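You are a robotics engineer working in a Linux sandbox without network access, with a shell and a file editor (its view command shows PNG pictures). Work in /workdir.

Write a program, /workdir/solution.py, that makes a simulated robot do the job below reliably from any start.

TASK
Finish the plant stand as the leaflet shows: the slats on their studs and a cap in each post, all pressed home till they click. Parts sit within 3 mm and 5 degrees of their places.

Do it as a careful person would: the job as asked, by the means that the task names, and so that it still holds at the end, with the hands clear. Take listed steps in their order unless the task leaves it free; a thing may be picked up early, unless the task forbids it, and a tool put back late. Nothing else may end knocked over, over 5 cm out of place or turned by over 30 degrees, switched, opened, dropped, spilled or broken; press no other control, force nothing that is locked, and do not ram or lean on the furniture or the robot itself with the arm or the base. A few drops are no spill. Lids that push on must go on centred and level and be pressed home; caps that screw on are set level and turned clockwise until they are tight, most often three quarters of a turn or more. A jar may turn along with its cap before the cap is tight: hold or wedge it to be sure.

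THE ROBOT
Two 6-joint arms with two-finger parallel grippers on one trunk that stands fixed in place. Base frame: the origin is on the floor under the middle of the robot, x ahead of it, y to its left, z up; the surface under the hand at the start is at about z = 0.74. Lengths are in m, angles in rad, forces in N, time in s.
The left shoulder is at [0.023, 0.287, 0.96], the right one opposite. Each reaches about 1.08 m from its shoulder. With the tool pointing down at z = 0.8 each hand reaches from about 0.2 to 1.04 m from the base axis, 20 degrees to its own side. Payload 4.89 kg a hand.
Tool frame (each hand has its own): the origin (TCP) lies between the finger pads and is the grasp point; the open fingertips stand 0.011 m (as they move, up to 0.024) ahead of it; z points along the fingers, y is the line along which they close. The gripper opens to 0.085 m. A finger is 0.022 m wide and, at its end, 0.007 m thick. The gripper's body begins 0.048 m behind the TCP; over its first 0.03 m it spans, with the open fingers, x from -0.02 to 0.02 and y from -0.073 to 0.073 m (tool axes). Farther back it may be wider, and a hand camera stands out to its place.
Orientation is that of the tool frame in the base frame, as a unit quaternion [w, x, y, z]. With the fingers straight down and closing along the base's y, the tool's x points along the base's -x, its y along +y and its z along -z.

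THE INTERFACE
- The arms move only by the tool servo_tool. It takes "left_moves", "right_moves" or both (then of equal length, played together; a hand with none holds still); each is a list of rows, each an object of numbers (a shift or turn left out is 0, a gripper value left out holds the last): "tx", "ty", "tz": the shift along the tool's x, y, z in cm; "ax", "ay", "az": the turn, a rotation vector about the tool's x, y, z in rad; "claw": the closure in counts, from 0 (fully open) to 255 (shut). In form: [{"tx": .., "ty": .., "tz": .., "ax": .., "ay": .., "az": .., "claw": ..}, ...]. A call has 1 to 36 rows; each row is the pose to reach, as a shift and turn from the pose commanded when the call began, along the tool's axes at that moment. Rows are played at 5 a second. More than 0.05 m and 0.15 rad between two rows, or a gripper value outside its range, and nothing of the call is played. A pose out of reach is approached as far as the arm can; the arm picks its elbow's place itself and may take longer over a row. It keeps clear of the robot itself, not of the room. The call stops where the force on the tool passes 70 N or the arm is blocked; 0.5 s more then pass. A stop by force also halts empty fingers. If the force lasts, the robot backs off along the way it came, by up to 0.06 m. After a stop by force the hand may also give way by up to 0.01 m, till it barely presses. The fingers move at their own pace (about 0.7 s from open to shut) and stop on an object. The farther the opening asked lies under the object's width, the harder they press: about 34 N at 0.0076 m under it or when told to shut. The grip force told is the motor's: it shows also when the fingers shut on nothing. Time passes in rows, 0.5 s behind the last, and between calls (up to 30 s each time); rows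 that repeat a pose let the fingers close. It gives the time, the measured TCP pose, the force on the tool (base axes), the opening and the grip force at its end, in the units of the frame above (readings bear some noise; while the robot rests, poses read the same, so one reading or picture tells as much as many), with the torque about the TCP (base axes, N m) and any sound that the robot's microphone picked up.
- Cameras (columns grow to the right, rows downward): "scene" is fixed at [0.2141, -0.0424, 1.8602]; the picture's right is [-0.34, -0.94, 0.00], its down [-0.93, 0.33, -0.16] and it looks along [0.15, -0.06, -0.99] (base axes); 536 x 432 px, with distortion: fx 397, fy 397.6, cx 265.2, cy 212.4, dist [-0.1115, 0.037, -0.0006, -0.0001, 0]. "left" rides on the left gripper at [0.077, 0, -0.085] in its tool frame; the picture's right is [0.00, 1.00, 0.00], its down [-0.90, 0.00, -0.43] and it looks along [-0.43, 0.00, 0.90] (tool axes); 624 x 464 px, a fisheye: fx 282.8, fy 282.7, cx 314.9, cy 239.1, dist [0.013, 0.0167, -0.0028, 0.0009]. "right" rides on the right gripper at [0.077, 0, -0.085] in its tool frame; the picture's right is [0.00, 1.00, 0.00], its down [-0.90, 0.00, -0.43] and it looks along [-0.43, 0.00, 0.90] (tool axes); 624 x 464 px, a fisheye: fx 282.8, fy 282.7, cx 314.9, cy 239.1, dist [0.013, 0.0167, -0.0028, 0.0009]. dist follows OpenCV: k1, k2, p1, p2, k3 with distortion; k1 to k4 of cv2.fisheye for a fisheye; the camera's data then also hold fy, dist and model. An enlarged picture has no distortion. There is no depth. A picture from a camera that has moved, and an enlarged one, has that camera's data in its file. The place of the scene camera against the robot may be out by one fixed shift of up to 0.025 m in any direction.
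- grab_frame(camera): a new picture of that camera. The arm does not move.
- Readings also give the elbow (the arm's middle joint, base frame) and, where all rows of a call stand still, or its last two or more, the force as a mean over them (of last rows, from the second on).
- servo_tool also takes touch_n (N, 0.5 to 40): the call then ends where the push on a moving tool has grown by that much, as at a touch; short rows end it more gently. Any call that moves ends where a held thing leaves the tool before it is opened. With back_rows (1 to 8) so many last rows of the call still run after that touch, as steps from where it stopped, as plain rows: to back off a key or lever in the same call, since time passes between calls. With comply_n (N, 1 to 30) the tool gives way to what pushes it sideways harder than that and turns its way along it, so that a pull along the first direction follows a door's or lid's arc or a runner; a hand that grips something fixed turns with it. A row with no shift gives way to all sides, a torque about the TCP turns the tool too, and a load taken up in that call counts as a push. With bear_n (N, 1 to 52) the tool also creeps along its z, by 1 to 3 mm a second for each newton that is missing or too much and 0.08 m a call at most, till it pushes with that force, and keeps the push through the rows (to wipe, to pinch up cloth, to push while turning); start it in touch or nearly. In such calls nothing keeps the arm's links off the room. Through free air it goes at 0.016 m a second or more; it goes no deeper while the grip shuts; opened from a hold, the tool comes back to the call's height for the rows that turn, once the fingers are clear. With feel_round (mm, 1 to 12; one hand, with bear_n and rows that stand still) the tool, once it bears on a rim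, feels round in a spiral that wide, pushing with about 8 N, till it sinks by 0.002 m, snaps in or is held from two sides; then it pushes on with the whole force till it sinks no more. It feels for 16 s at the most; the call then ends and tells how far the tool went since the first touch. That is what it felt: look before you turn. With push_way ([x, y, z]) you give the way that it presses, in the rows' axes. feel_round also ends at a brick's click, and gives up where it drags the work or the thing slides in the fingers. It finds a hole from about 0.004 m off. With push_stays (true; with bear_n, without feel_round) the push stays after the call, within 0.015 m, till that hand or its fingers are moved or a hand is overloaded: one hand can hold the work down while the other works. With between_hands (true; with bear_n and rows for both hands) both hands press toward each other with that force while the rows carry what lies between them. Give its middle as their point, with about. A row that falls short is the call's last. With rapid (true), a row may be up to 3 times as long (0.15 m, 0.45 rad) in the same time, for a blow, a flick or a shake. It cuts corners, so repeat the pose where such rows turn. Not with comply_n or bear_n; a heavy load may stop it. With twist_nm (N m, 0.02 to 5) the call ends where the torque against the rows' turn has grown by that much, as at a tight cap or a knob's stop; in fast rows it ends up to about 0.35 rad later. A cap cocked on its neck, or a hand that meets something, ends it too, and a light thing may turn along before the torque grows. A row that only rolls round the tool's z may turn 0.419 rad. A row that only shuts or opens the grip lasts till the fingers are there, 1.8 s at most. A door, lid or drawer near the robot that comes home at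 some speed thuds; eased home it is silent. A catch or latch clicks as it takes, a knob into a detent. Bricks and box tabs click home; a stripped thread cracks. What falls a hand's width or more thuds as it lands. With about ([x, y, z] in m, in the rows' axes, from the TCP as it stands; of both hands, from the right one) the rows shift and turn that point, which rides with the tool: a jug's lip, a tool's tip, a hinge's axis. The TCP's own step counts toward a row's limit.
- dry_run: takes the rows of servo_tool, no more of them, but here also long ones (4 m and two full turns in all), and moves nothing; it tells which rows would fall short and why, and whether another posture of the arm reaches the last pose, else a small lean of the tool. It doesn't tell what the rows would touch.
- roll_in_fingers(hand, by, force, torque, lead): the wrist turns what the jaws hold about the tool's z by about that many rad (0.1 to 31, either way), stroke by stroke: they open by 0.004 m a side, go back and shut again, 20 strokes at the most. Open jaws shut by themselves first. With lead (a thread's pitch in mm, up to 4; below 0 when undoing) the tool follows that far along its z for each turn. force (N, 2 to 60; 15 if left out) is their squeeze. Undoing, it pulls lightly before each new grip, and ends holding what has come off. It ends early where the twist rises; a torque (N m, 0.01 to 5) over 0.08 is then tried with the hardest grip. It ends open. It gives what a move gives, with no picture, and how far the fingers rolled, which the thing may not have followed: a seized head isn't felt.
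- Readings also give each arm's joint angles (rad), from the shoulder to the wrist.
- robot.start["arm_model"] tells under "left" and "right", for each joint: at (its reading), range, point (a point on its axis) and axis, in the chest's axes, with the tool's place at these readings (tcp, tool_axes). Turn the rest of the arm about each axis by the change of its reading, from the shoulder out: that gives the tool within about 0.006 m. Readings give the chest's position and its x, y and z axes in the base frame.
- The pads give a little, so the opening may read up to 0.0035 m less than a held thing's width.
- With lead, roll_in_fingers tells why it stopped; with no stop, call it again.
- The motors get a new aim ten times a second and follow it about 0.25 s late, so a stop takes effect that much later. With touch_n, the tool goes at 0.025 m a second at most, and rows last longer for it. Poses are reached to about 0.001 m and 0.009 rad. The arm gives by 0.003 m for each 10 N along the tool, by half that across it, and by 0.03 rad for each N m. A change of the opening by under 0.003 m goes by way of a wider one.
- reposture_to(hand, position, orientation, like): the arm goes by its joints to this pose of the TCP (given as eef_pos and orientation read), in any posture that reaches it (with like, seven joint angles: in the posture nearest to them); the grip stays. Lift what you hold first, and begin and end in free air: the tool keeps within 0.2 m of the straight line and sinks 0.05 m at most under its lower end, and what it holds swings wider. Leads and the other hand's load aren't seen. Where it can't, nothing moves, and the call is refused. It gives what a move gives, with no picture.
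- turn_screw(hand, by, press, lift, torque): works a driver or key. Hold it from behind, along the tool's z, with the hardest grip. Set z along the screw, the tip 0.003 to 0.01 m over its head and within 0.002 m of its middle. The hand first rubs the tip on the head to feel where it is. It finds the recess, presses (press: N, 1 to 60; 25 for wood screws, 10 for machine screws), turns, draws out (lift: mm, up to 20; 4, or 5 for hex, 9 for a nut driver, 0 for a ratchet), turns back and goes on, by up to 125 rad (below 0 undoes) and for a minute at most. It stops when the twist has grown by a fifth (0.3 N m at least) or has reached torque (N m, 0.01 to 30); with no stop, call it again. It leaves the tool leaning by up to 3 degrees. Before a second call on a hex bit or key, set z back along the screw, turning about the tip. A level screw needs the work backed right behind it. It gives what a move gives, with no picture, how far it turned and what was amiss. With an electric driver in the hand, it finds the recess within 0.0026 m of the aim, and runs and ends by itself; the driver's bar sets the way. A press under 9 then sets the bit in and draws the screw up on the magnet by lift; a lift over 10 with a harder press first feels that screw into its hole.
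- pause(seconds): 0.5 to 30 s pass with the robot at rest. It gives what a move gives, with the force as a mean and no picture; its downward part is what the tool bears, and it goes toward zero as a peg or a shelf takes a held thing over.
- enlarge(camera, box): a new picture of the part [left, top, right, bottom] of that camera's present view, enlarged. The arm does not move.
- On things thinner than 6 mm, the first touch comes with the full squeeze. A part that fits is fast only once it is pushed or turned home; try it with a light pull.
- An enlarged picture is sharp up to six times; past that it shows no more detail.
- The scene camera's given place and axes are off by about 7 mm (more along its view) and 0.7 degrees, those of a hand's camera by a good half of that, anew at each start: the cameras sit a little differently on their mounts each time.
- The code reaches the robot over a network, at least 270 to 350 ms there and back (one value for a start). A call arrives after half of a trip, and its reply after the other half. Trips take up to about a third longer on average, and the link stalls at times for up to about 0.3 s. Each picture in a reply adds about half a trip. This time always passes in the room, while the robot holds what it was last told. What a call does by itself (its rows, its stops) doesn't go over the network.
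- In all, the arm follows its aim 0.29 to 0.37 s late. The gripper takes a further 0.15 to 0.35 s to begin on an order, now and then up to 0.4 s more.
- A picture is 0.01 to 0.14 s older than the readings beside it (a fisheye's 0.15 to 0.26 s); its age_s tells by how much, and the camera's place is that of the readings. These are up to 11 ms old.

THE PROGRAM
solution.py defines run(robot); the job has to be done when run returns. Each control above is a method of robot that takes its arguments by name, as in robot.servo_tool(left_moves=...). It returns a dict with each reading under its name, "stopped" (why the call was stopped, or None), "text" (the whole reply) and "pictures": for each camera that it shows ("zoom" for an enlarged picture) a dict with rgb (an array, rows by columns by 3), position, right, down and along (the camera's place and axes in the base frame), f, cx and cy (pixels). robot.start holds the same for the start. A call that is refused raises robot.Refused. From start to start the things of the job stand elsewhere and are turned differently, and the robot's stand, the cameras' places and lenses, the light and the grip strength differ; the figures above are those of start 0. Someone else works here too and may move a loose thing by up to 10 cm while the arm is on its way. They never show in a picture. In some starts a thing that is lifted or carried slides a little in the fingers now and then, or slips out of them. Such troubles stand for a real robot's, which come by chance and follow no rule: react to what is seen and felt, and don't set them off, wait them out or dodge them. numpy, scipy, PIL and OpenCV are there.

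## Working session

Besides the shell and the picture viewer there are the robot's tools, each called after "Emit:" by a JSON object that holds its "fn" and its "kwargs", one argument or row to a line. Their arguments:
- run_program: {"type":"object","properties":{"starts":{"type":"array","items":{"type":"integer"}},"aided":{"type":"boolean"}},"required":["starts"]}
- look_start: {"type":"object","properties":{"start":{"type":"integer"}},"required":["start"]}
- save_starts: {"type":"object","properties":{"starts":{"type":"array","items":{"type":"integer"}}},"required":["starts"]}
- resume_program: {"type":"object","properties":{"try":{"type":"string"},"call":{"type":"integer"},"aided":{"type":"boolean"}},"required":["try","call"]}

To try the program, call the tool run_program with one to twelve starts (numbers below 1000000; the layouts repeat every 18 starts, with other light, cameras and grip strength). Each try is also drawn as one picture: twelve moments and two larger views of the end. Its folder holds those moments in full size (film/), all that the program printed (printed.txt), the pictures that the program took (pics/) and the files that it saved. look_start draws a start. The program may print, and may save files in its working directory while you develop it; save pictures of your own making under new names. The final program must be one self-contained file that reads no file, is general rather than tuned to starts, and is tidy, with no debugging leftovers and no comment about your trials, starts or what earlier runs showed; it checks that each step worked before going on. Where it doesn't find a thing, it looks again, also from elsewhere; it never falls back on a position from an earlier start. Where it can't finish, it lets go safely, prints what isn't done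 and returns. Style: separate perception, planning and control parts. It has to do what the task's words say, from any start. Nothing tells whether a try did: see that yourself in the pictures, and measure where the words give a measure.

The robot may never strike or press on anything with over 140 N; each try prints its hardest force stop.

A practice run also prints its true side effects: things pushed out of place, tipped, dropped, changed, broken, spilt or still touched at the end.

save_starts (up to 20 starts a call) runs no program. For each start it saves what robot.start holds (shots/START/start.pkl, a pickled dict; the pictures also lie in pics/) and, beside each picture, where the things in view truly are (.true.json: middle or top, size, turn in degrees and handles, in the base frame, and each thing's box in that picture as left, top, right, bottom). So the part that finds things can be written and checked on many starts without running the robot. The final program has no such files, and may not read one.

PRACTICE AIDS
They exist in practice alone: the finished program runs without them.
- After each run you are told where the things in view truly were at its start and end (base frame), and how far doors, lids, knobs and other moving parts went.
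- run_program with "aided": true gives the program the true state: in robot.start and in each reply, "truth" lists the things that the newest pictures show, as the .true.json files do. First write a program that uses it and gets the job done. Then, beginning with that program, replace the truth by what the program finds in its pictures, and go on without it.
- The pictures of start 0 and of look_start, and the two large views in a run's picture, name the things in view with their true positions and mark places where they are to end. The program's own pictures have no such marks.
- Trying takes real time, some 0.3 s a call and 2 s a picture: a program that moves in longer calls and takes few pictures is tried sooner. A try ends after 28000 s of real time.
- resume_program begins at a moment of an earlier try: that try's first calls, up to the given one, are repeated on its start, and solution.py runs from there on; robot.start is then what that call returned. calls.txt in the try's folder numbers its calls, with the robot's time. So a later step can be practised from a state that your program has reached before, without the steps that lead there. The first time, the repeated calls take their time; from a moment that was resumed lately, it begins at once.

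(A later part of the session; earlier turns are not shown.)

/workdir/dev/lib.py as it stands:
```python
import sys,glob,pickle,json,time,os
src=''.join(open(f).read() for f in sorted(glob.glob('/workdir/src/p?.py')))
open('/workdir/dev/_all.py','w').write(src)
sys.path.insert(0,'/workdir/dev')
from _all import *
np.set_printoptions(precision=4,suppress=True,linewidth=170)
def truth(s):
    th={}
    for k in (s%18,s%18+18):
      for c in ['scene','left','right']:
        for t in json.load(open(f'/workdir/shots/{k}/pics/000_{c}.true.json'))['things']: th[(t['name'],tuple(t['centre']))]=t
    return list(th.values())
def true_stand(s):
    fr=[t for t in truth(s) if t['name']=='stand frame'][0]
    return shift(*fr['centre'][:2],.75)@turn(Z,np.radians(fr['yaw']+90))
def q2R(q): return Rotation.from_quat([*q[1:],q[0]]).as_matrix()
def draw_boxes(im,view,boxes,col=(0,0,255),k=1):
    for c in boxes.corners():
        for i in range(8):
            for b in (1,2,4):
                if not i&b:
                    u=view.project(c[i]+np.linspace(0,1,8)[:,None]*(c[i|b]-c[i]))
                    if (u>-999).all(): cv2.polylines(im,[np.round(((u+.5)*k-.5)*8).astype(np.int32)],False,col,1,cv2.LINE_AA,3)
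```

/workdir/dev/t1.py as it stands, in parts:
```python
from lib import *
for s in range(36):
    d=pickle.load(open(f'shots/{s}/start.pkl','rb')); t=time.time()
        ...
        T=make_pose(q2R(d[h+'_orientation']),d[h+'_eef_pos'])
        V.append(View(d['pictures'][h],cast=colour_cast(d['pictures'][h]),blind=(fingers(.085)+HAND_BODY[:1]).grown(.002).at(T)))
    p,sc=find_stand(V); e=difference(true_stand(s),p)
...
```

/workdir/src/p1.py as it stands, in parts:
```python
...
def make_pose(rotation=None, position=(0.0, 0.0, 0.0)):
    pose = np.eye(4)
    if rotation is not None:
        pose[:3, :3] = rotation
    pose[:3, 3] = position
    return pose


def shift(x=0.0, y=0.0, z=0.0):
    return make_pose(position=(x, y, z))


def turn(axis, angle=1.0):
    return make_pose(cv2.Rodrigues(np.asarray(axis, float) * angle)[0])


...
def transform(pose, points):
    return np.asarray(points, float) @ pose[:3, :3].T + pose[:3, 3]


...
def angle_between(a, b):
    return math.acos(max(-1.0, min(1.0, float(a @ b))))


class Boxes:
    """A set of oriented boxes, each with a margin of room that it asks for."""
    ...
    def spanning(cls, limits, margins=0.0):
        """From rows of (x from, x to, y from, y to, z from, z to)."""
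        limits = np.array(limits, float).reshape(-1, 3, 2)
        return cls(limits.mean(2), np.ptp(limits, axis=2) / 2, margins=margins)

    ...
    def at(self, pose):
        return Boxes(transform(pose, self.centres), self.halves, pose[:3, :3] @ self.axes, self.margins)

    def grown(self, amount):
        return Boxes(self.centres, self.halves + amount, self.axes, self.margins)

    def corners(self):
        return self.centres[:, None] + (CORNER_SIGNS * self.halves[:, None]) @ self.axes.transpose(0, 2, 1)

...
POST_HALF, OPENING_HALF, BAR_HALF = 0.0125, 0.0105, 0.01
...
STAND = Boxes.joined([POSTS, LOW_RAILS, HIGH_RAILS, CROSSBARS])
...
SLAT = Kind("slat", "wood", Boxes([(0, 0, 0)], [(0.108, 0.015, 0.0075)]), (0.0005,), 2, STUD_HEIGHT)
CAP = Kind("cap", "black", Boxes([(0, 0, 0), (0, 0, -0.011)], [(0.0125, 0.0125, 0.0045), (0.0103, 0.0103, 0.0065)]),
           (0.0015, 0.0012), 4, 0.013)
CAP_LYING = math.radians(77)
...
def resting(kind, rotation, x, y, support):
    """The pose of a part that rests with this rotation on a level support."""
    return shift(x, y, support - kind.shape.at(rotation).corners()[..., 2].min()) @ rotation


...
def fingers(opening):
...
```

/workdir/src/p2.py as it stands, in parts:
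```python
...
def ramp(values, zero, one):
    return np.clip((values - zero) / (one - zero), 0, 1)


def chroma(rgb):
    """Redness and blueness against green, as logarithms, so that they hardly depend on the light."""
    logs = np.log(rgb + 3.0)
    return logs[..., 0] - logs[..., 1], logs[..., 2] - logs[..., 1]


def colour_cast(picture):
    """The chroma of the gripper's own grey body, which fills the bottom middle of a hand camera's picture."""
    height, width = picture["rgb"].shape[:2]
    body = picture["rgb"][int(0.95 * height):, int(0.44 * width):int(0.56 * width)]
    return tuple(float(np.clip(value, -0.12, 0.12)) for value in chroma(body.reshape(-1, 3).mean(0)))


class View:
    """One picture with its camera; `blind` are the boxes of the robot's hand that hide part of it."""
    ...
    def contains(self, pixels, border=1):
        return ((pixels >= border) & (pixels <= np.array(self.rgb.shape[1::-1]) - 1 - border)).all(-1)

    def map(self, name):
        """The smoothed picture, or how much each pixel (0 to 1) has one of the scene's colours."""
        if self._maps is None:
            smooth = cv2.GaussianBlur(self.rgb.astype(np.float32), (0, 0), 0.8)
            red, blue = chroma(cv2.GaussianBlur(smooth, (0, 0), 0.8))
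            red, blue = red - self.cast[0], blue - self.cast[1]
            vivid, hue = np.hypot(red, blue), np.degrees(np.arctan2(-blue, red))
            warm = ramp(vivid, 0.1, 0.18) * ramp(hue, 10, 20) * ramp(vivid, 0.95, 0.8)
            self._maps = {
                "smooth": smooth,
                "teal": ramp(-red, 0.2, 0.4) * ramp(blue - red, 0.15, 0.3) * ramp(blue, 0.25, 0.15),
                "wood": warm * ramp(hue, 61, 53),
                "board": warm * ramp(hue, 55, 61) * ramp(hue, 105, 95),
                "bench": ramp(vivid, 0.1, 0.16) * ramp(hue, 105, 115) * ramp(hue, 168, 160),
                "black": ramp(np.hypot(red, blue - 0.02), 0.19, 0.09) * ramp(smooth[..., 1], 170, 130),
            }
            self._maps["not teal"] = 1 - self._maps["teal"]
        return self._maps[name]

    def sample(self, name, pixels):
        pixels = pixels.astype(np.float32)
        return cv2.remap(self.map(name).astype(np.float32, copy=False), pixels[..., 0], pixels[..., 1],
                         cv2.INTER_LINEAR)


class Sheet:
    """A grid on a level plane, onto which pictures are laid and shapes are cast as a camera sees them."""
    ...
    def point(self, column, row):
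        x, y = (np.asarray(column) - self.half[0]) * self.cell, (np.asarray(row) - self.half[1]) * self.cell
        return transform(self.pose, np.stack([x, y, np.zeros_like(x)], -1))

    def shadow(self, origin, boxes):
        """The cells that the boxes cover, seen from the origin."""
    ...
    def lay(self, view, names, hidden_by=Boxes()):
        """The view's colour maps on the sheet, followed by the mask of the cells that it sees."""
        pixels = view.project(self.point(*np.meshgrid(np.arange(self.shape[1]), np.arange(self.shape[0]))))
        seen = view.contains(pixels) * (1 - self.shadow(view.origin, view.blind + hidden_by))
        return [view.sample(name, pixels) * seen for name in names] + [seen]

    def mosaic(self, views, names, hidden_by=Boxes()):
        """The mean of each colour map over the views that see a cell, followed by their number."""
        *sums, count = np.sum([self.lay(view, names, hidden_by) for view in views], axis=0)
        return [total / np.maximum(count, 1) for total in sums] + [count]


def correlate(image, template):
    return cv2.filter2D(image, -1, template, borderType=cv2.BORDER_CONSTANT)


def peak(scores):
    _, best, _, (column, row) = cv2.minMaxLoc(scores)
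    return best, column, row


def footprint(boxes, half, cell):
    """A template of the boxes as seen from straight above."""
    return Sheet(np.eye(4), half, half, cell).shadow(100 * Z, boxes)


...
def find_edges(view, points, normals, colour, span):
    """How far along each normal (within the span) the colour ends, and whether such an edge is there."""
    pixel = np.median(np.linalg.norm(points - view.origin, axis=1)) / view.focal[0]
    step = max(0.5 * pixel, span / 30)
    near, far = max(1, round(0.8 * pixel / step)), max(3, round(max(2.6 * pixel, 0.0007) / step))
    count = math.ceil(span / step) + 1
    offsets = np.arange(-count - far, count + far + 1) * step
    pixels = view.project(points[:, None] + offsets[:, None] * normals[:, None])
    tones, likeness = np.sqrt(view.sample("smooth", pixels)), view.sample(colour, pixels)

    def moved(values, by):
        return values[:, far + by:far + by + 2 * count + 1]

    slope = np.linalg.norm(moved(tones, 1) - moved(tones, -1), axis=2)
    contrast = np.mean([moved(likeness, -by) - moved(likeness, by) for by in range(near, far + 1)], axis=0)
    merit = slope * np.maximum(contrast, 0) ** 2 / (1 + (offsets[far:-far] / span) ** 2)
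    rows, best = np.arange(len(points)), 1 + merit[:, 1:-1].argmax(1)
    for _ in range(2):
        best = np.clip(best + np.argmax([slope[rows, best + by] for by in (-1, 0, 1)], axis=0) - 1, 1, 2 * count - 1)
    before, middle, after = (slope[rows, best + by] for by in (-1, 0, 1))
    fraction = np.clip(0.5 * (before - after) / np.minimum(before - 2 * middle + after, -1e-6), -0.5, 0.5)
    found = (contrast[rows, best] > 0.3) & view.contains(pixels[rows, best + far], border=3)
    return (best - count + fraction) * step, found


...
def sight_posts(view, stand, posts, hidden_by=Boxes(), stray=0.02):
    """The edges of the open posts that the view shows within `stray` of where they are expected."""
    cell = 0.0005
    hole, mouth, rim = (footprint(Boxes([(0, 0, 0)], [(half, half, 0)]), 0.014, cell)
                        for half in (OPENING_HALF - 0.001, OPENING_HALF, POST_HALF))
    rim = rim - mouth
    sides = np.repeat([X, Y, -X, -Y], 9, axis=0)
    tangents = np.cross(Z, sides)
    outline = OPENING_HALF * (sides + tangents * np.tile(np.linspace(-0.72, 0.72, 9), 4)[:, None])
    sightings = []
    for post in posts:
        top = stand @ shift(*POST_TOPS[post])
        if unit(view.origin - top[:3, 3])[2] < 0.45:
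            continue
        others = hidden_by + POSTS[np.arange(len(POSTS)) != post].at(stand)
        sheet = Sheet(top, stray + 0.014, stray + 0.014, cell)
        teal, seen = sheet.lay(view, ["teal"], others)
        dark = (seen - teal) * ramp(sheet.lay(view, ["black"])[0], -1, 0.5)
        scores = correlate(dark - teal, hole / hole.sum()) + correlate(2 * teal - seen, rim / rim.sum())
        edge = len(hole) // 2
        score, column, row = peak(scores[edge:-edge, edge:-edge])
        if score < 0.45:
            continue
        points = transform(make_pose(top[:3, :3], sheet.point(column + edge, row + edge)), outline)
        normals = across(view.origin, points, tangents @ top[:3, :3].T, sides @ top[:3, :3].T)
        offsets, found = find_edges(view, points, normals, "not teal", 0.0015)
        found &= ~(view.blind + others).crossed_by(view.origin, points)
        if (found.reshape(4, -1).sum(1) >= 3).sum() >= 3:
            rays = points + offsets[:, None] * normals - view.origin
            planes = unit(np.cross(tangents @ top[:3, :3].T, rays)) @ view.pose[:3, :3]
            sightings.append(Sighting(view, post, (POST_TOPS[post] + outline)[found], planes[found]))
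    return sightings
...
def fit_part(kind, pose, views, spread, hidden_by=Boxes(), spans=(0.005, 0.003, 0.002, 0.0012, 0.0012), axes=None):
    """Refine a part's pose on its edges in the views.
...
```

View /workdir/pics/t.png

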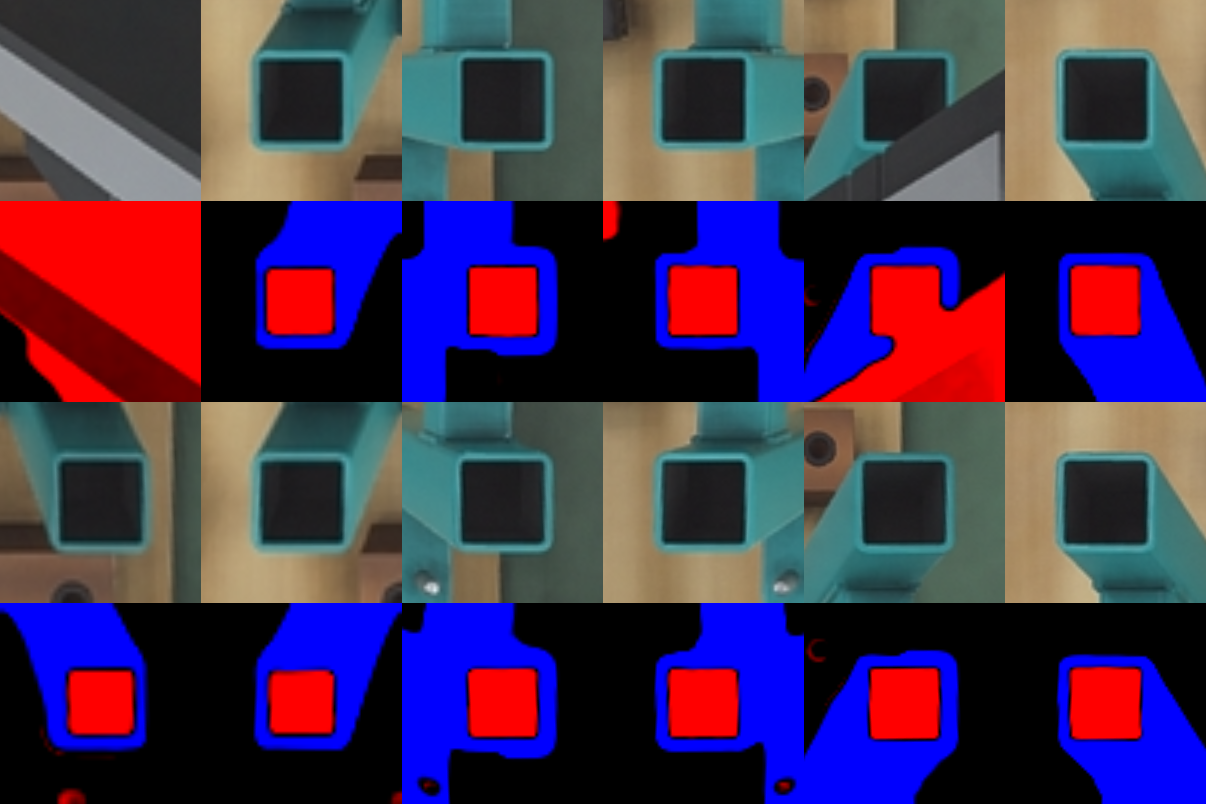

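```bash
cd /workdir; python3 - <<'EOF'
import re
s=open('src/p2.py').read()
s=s.replace('''            smooth = cv2.GaussianBlur(self.rgb.astype(np.float32), (0, 0), 0.8)
            red, blue = chroma(cv2.GaussianBlur(smooth, (0, 0), 0.8))
            red, blue = red - self.cast[0], blue - self.cast[1]
''','''            rgb = self.rgb.astype(np.float32)
            smooth = cv2.GaussianBlur(rgb, (0, 0), 0.7)
            red, blue = (cv2.GaussianBlur(tint - cast, (0, 0), 1.0) for tint, cast in zip(chroma(rgb), self.cast))
''')
s=s.replace('''        seen = view.contains(pixels) * (1 - self.shadow(view.origin, view.blind + hidden_by))
''','''        above = hidden_by[hidden_by.corners()[..., 2].max(1, initial=0) > self.pose[2, 3] + 0.002]
        seen = view.contains(pixels) * (1 - self.shadow(view.origin, view.blind + above))
''')
s=s.replace("max(1, round(0.8 * pixel / step)), max(3, round(max(2.6 * pixel, 0.0007) / step))","max(1, round(pixel / step)), max(3, round(max(3 * pixel, 0.0007) / step))")
s=s.replace('np.sqrt(view.sample("smooth", pixels))','view.sample("smooth", pixels) ** 0.8')
s=s.replace('''        teal, seen = sheet.lay(view, ["teal"], others)
        dark = (seen - teal) * ramp(sheet.lay(view, ["black"])[0], -1, 0.5)
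        scores = correlate(dark - teal, hole / hole.sum()) + correlate(2 * teal - seen, rim / rim.sum())
''','''        teal, black, seen = sheet.lay(view, ["teal", "black"], others)
        scores = correlate(2 * black - seen, hole / hole.sum()) + correlate(2 * teal - seen, rim / rim.sum())
''')
s=s.replace("(OPENING_HALF - 0.001, OPENING_HALF, POST_HALF))","(OPENING_HALF - 0.002, OPENING_HALF - 0.0005, POST_HALF - 0.0005))")
s=s.replace("        if score < 0.45:\n            continue\n        points = transform(make","        if score < 0.6:\n            continue\n        points = transform(make")
s+='''
def contrast_template(shape, rim):
    """Scores 1 where a colour fills the shape and stays off a rim that many cells wide."""
    around = cv2.dilate(shape, cv2.getStructuringElement(cv2.MORPH_ELLIPSE, (2 * rim + 1,) * 2)) - shape
    return shape / shape.sum(), around / around.sum()


def spot_slats(sheet, wood, seen, threshold=0.45):
    """Slats in a mosaic, best first, as (score, level pose)."""
    yaws = np.radians(np.arange(0, 180, 3))
    evidence = np.where(seen > 0, wood, 0.35).astype(np.float32)
    shapes = [footprint(SLAT.shape.at(turn(Z, yaw)), 0.125, sheet.cell) for yaw in yaws]
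    scores = np.array([correlate(evidence, inside - 0.35 * around)
                       for inside, around in (contrast_template(shape, 4) for shape in shapes)])
    found = []
    while len(found) < 9:
        index, row, column = np.unravel_index(scores.argmax(), scores.shape)
        if scores[index, row, column] < threshold:
            break
        pose = make_pose(sheet.pose[:3, :3], sheet.point(column, row)) @ turn(Z, yaws[index])
        found.append((float(scores[index, row, column]), pose))
        taken = sheet.shadow(pose[:3, 3] + 100 * Z, SLAT.shape.at(pose))
        for score, shape in zip(scores, shapes):
            score[correlate(taken, shape / shape.sum()) > 0.2] = 0
    return found


def spot_caps(sheet, black, ground, threshold=0.4):
    """Black lumps of a cap's size that lie on the bench or the board, best first, as (score, position)."""
    reach = np.hypot(*np.mgrid[-15:16, -15:16]) * sheet.cell
    inside, around = (mask.astype(np.float32) / mask.sum() for mask in (reach < 0.011, abs(reach - 0.025) < 0.004))
    scores = correlate(black, inside - 0.6 * around) * (correlate(ground, around) > 0.25)
    found = []
    while len(found) < 12:
        score, column, row = peak(scores)
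        if score < threshold:
            break
        found.append((score, sheet.point(column, row)))
        cv2.circle(scores, (column, row), round(0.022 / sheet.cell), 0, -1)
    return found


def cap_postures():
    """The rotations in which a cap can rest: upright, upside down and on its side."""
    return [turn(Z, math.radians(yaw)) @ turn(Y, roll)
            for roll, whole in ((0, 90), (math.pi, 90), (CAP_LYING, 360)) for yaw in range(0, whole, 10)]


def search_cap(views, near, supports, hidden_by, stray, rotations):
    """Poses of a cap within `stray` of a point, best first, by its silhouette in the views."""
    cell, guesses = 0.001, []
    for support in supports:
        middle = shift(near[0], near[1], support + 0.013)
        sheet, stencil = Sheet(middle, stray + 0.036, stray + 0.036, cell), Sheet(middle, 0.036, 0.036, cell)
        layers = [sheet.lay(view, ["black"], hidden_by) for view in views]
        for rotation in rotations:
            pose = resting(CAP, rotation, near[0], near[1], support)
            scores = 0
            for view, (black, seen) in zip(views, layers):
                inside, around = contrast_template(stencil.shadow(view.origin, CAP.shape.grown(-0.0004).at(pose)), 3)
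                scores = scores + cv2.matchTemplate((black + 0.4 * (1 - seen)).astype(np.float32),
                                                    inside - 0.5 * around, cv2.TM_CCORR) / len(views)
            away = np.hypot(*(np.indices(scores.shape) - len(scores) // 2)) * cell
            score, column, row = peak(scores - 2 * np.maximum(away - 0.008, 0).astype(np.float32))
            guesses.append((score, shift(*(np.array([column, row]) - len(scores) // 2) * cell) @ pose))
    return sorted(guesses, key=lambda guess: -guess[0])


def measure_cap(views, near, supports, hidden_by, stray=0.015):
    """The best fit of a cap near a point, in whichever way it rests; None if there is no cap."""
    guesses = search_cap(views, near, supports, hidden_by, stray, cap_postures())
    tried, fits = [], []
    for score, pose in guesses:
        if score < max(0.4, guesses[0][0] - 0.15) or len(tried) == 8:
            break
        if all(angle_between(pose[:3, 2], other[:3, 2]) > 0.5 for other in tried):
            tried.append(pose)
            fits.append(fit_part(CAP, pose, views, [0.004, 0.004, 0.002, 0.04, 0.04, 0.2], hidden_by,
                                 spans=(0.003, 0.002, 0.0012, 0.0012), axes=np.eye(3)))
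    return max(fits, key=lambda fit: fit.agreement, default=None)


def measure_slat(views, near, hidden_by):
    """The best fit of a slat that lies about like `near`, on whichever face."""
    fits = []
    for roll in (0, 0.35, -0.35, math.pi / 2, -math.pi / 2):
        fits.append(fit_part(SLAT, near @ turn(X, roll), views, [0.01, 0.01, 0.01, 0.2, 0.05, 0.05], hidden_by,
                             spans=(0.008, 0.005, 0.003, 0.002, 0.0012, 0.0012)))
        if fits[-1].agreement > 0.85:
            break
    return max(fits, key=lambda fit: fit.agreement)

'''
open('src/p2.py','w').write(s)
s=open('src/p1.py').read()
s+='''
def blind_spots(opening):
    """What of the hand stands in its own camera's picture."""
    return fingers(opening).grown(0.0015) + Boxes.spanning([(-0.02, 0.02, -0.085, 0.085, -0.1, -0.052)])

'''
open('src/p1.py','w').write(s)
EOF
sed -i 's/(fingers(.085)+HAND_BODY\[:1\]).grown(.002)/blind_spots(.085)/; s/^for s in range(36):/for s in range(0):/' dev/t1.py; python3 dev/t1.py
cat > dev/t3.py <<'EOF'
from lib import *
L=lambda f: pickle.load(open(f,'rb'))
cast=colour_cast(L('shots/0/start.pkl')['pictures']['right'])
m=np.array([-5.05,1.13,-2.62,1.91,-8.67,1.93])/1000
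mk=lambda z: View(z,m,cast=cast,blind=blind_spots(.085).at(make_pose(z['tR'],z['tp'])))
V=[mk(L(f)) for f in sorted(glob.glob('runs/005_start0/f?.pkl'))]
st=true_stand(0)@shift(.0004,.00025,0); hid=STAND.at(st).grown(.002)
t=time.time()
sh=Sheet(st@shift(z=.012),.32,.6,.002); wood,black,board,bench,n=sh.mosaic(V,['wood','black','board','bench'],hid)
print(time.time()-t)
for sc,p in spot_slats(sh,wood,n): print(round(sc,2),p[:3,3],np.degrees(np.arctan2(p[1,0],p[0,0])))
print(time.time()-t)
for sc,p in spot_caps(sh,black,board+bench): print(round(sc,2),p)
print(time.time()-t)
f=measure_slat(V,shift(.492,-.252,.757)@turn(Z,.02),hid); print(f,time.time()-t)
f=measure_cap([mk(L('runs/005_start0/cap.pkl')),V[0]],[.315,-.32],[.74,.75],hid); print(f,time.time()-t)
cv2.imwrite('pics/t.png',(np.dstack([board+bench*.5,wood,black]).transpose(1,0,2)*255).clip(0,255).astype(np.uint8))
EOF
python3 dev/t3.py
```

```text
[1, 2, 2, 4, 4, 4] 0.3210909366607666
[ 0.41    0.2629 -0.075   0.      0.     -1.373 ] [-4.7388  1.2123 -2.5977  2.2067 -9.5289  3.0463] 0.10426159568504602 0.40642642974853516
0.2608811855316162
0.85 [ 0.4904 -0.2557  0.762 ] 0.0
0.83 [0.4904 0.3643 0.762 ] 0.0
0.82 [0.4904 0.2342 0.762 ] 0.0
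0.81 [ 0.4904 -0.3217  0.762 ] 0.0
0.79 [0.4904 0.3003 0.762 ] 0.0
0.79 [ 0.4924 -0.3757  0.762 ] 0.0
0.57 [0.4584 0.2963 0.762 ] 129.0
0.56 [0.4604 0.2963 0.762 ] 51.0
0.56 [0.5224 0.3003 0.762 ] 132.0
5.028324842453003
1.0 [ 0.2984 -0.0398  0.762 ]
1.0 [ 0.3164 -0.3277  0.762 ]
0.99 [0.3064 0.2162 0.762 ]
0.97 [0.5344 0.4123 0.762 ]
0.84 [ 0.5384 -0.4738  0.762 ]
0.79 [ 0.5164 -0.4677  0.762 ]
0.69 [ 0.2504 -0.3498  0.762 ]
0.63 [ 0.5584 -0.4637  0.762 ]
0.62 [0.2504 0.3403 0.762 ]
0.59 [ 0.2484 -0.0358  0.762 ]
0.58 [0.2524 0.4843 0.762 ]
0.58 [ 0.2484 -0.0638  0.762 ]
5.04479718208313
Fit(pose=array([[ 1.    , -0.0016, -0.0019,  0.4902],
       [ 0.0016,  1.    , -0.0025, -0.2549],
       [ 0.0019,  0.0025,  1.    ,  0.7572],
       [ 0.    ,  0.    ,  0.    ,  1.    ]]), agreement=0.820919175911252, ring_agreement=0.4277456647398844, edges=631) 5.40615177154541
Fit(pose=array([[ 0.9862, -0.1481, -0.074 ,  0.3181],
       [ 0.1488,  0.9889,  0.004 , -0.3239],
       [ 0.0726, -0.015 ,  0.9973,  0.7676],
       [ 0.    ,  0.    ,  0.    ,  1.    ]]), agreement=0.7094594594594594, ring_agreement=0.0, edges=148) 5.713522911071777
```

```bash
cd /workdir; ls; ls src dev runs; wc -l src/* dev/*.py; cat src/p1.py
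```

```text
dev
pics
runs
shots
solution.py
src
start0
dev:
_all.py
ba1.py
ba2.py
base.py
col.py
e1.py
e2.py
e3.py
e4.py
lib.py
t1.py
t2.py
t3.py
tile.py

runs:
003_start5
004_start16
005_start0
006_start0
007_start0

src:
p1.py
p2.py
  266 src/p1.py
  448 src/p2.py
  714 dev/_all.py
   58 dev/ba1.py
   34 dev/ba2.py
   59 dev/base.py
   26 dev/col.py
   20 dev/e1.py
   19 dev/e2.py
   34 dev/e3.py
   41 dev/e4.py
   23 dev/lib.py
   19 dev/t1.py
   17 dev/t2.py
   17 dev/t3.py
    7 dev/tile.py
 1802 total
"""Finish the two-step plant stand: three slats on the low step, three on the high step, then six caps.

The file has five parts: shapes (geometry and the measures of the kit), perception (pictures to poses),
planning (reach, clearance, viewpoints, grasps), control (the two hands) and the job that ties them together.
Lengths are in metres and angles in radians; a pose is a 4 x 4 matrix in the base frame.
"""
import itertools
import math
from dataclasses import dataclass

import cv2
import numpy as np
from scipy.optimize import least_squares
from scipy.spatial.transform import Rotation

# =====================================================================================================
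# Shapes
# =====================================================================================================

X, Y, Z = np.eye(3)
CORNER_SIGNS = np.array(list(itertools.product((-1.0, 1.0), repeat=3)))


def make_pose(rotation=None, position=(0.0, 0.0, 0.0)):
    pose = np.eye(4)
    if rotation is not None:
        pose[:3, :3] = rotation
    pose[:3, 3] = position
    return pose


def shift(x=0.0, y=0.0, z=0.0):
    return make_pose(position=(x, y, z))


def turn(axis, angle=1.0):
    return make_pose(cv2.Rodrigues(np.asarray(axis, float) * angle)[0])


def inverse(pose):
    return make_pose(pose[:3, :3].T, -pose[:3, :3].T @ pose[:3, 3])


def transform(pose, points):
    return np.asarray(points, float) @ pose[:3, :3].T + pose[:3, 3]


def unit(vectors):
    return vectors / (np.linalg.norm(vectors, axis=-1, keepdims=True) + 1e-12)


def rotation_vector(rotation):
    return Rotation.from_matrix(rotation).as_rotvec()


def nudged(pose, step):
    """The pose shifted by step[:3] and turned by step[3:], both in its own axes."""
    return pose @ shift(*step[:3]) @ turn(step[3:])


def difference(pose, other):
    """The step that `nudged` needs to take `pose` to `other`."""
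    relative = inverse(pose) @ other
    return np.concatenate([relative[:3, 3], rotation_vector(relative[:3, :3])])


def distance(pose, other):
    return float(np.linalg.norm(pose[:3, 3] - other[:3, 3]))


def angle_between(a, b):
    return math.acos(max(-1.0, min(1.0, float(a @ b))))


class Boxes:
    """A set of oriented boxes, each with a margin of room that it asks for."""

    def __init__(self, centres=(), halves=(), axes=None, margins=0.0):
        self.centres = np.array(centres, float).reshape(-1, 3)
        self.halves = np.array(halves, float).reshape(-1, 3)
        count = len(self.centres)
        self.axes = np.broadcast_to(np.eye(3) if axes is None else axes, (count, 3, 3))
        self.margins = np.broadcast_to(margins, (count,))

    @classmethod
    def spanning(cls, limits, margins=0.0):
        """From rows of (x from, x to, y from, y to, z from, z to)."""
        limits = np.array(limits, float).reshape(-1, 3, 2)
        return cls(limits.mean(2), np.ptp(limits, axis=2) / 2, margins=margins)

    @classmethod
    def joined(cls, sets):
        sets = [cls(), *sets]
        return cls(*(np.concatenate([getattr(one, field) for one in sets])
                     for field in ("centres", "halves", "axes", "margins")))

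    def __len__(self):
        return len(self.centres)

    def __getitem__(self, index):
        return Boxes(self.centres[index], self.halves[index], self.axes[index], self.margins[index])

    def __add__(self, other):
        return Boxes.joined([self, other])

    def at(self, pose):
        return Boxes(transform(pose, self.centres), self.halves, pose[:3, :3] @ self.axes, self.margins)

    def grown(self, amount):
        return Boxes(self.centres, self.halves + amount, self.axes, self.margins)

    def corners(self):
        return self.centres[:, None] + (CORNER_SIGNS * self.halves[:, None]) @ self.axes.transpose(0, 2, 1)

    def crossed_by(self, origin, points, beyond=1.0):
        """For each point: does the ray from the origin meet a box within `beyond` times the way to the point?"""
        start = np.einsum("bi,bij->bj", origin - self.centres, self.axes)[:, None]
        way = (points - origin) @ self.axes
        way = np.where(np.abs(way) < 1e-12, 1e-12, way)
        first, second = (-self.halves[:, None] - start) / way, (self.halves[:, None] - start) / way
        enter, leave = np.minimum(first, second).max(2), np.maximum(first, second).min(2)
        return ((enter < leave) & (leave > 0) & (enter < beyond)).any(0)

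    def gap_to(self, other, enough=0.03):
        """The least room between the two sets beyond their margins (separating axes), up to `enough`."""
        offset = other.centres[None] - self.centres[:, None]
        margin = self.margins[:, None] + other.margins[None]
        local = np.abs(np.einsum("abi,bij->abj", offset, other.axes)) - other.halves
        rough = np.linalg.norm(np.maximum(local, 0), axis=2) - np.linalg.norm(self.halves, axis=1)[:, None]
        i, j = np.nonzero(rough - margin < enough)
        if not len(i):
            return enough
        mine, theirs = self.axes[i].transpose(0, 2, 1), other.axes[j].transpose(0, 2, 1)
        skew = np.cross(mine[:, :, None], theirs[:, None]).reshape(-1, 9, 3)
        normals = np.concatenate([mine, theirs, unit(skew + 1e-7)], axis=1)
        extent = (np.abs(normals @ self.axes[i]) @ self.halves[i][:, :, None]
                  + np.abs(normals @ other.axes[j]) @ other.halves[j][:, :, None])
        gaps = (np.abs(normals @ offset[i, j][:, :, None]) - extent)[:, :, 0].max(1) - margin[i, j]
        return min(enough, float(gaps.min()))


# ----- The kit. The stand's origin is the middle of its foot; x runs along the slats, +y toward the low step.

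BENCH_HEIGHT = 0.74
BOARD_THICKNESS = 0.01
HALF_SPAN = 0.095
POST_HALF, OPENING_HALF, BAR_HALF = 0.0125, 0.0105, 0.01
LOW_RAIL_TOP, HIGH_RAIL_TOP, CROSSBAR_TOP = 0.065, 0.125, 0.04
STUD_HEIGHT = 0.012
STUD_PLACES = (0.085, 0.0375, 0.1325)
RING_RADIUS = 0.0065
POST_TOPS = np.array([(side * HALF_SPAN, y, top) for y, top in ((0.17, 0.087), (0.0, 0.147), (-0.17, 0.147))
                      for side in (1, -1)])


def _bars(xs, ys, top, along):
    half = [BAR_HALF] * 3
    half[along] = HALF_SPAN - POST_HALF if along == 0 else 0.085 - POST_HALF
    centres = [(x, y, top - BAR_HALF) for x in xs for y in ys]
    return Boxes(centres, [half] * len(centres))


POSTS = Boxes(POST_TOPS * (1, 1, 0.5), [(POST_HALF, POST_HALF, top / 2) for top in POST_TOPS[:, 2]])
LOW_RAILS = _bars((-HALF_SPAN, HALF_SPAN), (0.085,), LOW_RAIL_TOP, along=1)
HIGH_RAILS = _bars((-HALF_SPAN, HALF_SPAN), (-0.085,), HIGH_RAIL_TOP, along=1)
CROSSBARS = _bars((0.0,), (-0.17, 0.0, 0.17), CROSSBAR_TOP, along=0)
STAND = Boxes.joined([POSTS, LOW_RAILS, HIGH_RAILS, CROSSBARS])
STUDS = Boxes.spanning([(x - 0.003, x + 0.003, way * y - 0.003, way * y + 0.003, top, top + STUD_HEIGHT)
                        for way, top in ((1, LOW_RAIL_TOP), (-1, HIGH_RAIL_TOP))
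                        for y in STUD_PLACES for x in (-HALF_SPAN, HALF_SPAN)])


@dataclass(frozen=True, eq=False)
class Kind:
    """A kind of part. Its origin is where it is gripped; z points up when it is mounted."""
    name: str
    colour: str
    shape: Boxes
    rounding: tuple      # radius of each box's edges
    symmetry: int        # alike after 1/symmetry of a turn about z
    engagement: float    # how far it travels from first entering to home

    @property
    def top(self):
        return self.shape.halves[0, 2]

    def alike(self, pose):
        return [pose @ turn(Z, 2 * math.pi * k / self.symmetry) for k in range(self.symmetry)]


SLAT = Kind("slat", "wood", Boxes([(0, 0, 0)], [(0.108, 0.015, 0.0075)]), (0.0005,), 2, STUD_HEIGHT)
CAP = Kind("cap", "black", Boxes([(0, 0, 0), (0, 0, -0.011)], [(0.0125, 0.0125, 0.0045), (0.0103, 0.0103, 0.0065)]),
           (0.0015, 0.0012), 4, 0.013)
CAP_LYING = math.radians(77)


@dataclass(eq=False)
class Part:
    kind: Kind
    pose: np.ndarray
    measured: bool = False
    failures: int = 0

    def boxes(self):
        return self.kind.shape.at(self.pose)


@dataclass(eq=False)
class Seat:
    """Where a part belongs, in the stand's axes."""
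    name: str
    kind: Kind
    place: np.ndarray
    step: int
    post: int = -1
    filled: bool = False
    clicked: bool = False


def leaflet_seats():
    """The twelve seats in the leaflet's order."""
    seats = [Seat(f"{level} slat {number + 1}", SLAT, shift(0, way * y, top + SLAT.top), step)
             for level, way, top, step in (("low", 1, LOW_RAIL_TOP, 2), ("high", -1, HIGH_RAIL_TOP, 3))
             for number, y in enumerate(STUD_PLACES)]
    return seats + [Seat(f"cap {post + 1}", CAP, shift(*top) @ shift(z=CAP.top), 4, post)
                    for post, top in enumerate(POST_TOPS)]


def resting(kind, rotation, x, y, support):
    """The pose of a part that rests with this rotation on a level support."""
    return shift(x, y, support - kind.shape.at(rotation).corners()[..., 2].min()) @ rotation


# ----- The hand, in the tool's axes.

FULL_OPENING = 0.085
PAD_HALF_WIDTH = 0.011
CAMERA_MOUNT = make_pose(np.array([Y, unit(np.array([-0.903, 0, -0.43])), unit(np.array([-0.43, 0, 0.903]))]).T,
                         (0.077, 0, -0.085))
HAND_BODY = Boxes.spanning([(-0.02, 0.02, -0.075, 0.075, -0.1, -0.048),
                            (-0.04, 0.04, -0.04, 0.04, -0.2, -0.095),
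                            (-0.056, -0.028, -0.02, 0.02, -0.122, -0.08)], margins=0.006)
CAMERA_BODY = Boxes.spanning([(0.066, 0.104, -0.018, 0.018, -0.115, -0.077),
                              (0.035, 0.07, -0.008, 0.008, -0.128, -0.098)], margins=0.006)


def fingertip(opening):
    """How far the fingertips stand ahead of the TCP."""
    return math.sqrt(0.0572 ** 2 - (opening / 2 - 0.005) ** 2) - 0.0327


def fingers(opening):
    inner, tip = opening / 2, fingertip(opening)
    pieces = [(PAD_HALF_WIDTH, inner, inner + 0.007, tip - 0.038, tip),
              (0.008, inner + 0.007, inner + 0.0145, tip - 0.04, tip - 0.0065),
              (0.008, inner + 0.007, inner + 0.022, tip - 0.04, tip - 0.02),
              (0.0195, inner - 0.002, inner + 0.036, -0.05, tip - 0.037)]
    return Boxes.spanning([(-half, half, way * near, way * far, back, front)
                           for half, near, far, back, front in pieces for way in (1, -1)],
                          margins=np.repeat([0.0, 0.0, 0.0, 0.002], 2))


def blind_spots(opening):
    """What of the hand stands in its own camera's picture."""
    return fingers(opening).grown(0.0015) + Boxes.spanning([(-0.02, 0.02, -0.085, 0.085, -0.1, -0.052)])
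```

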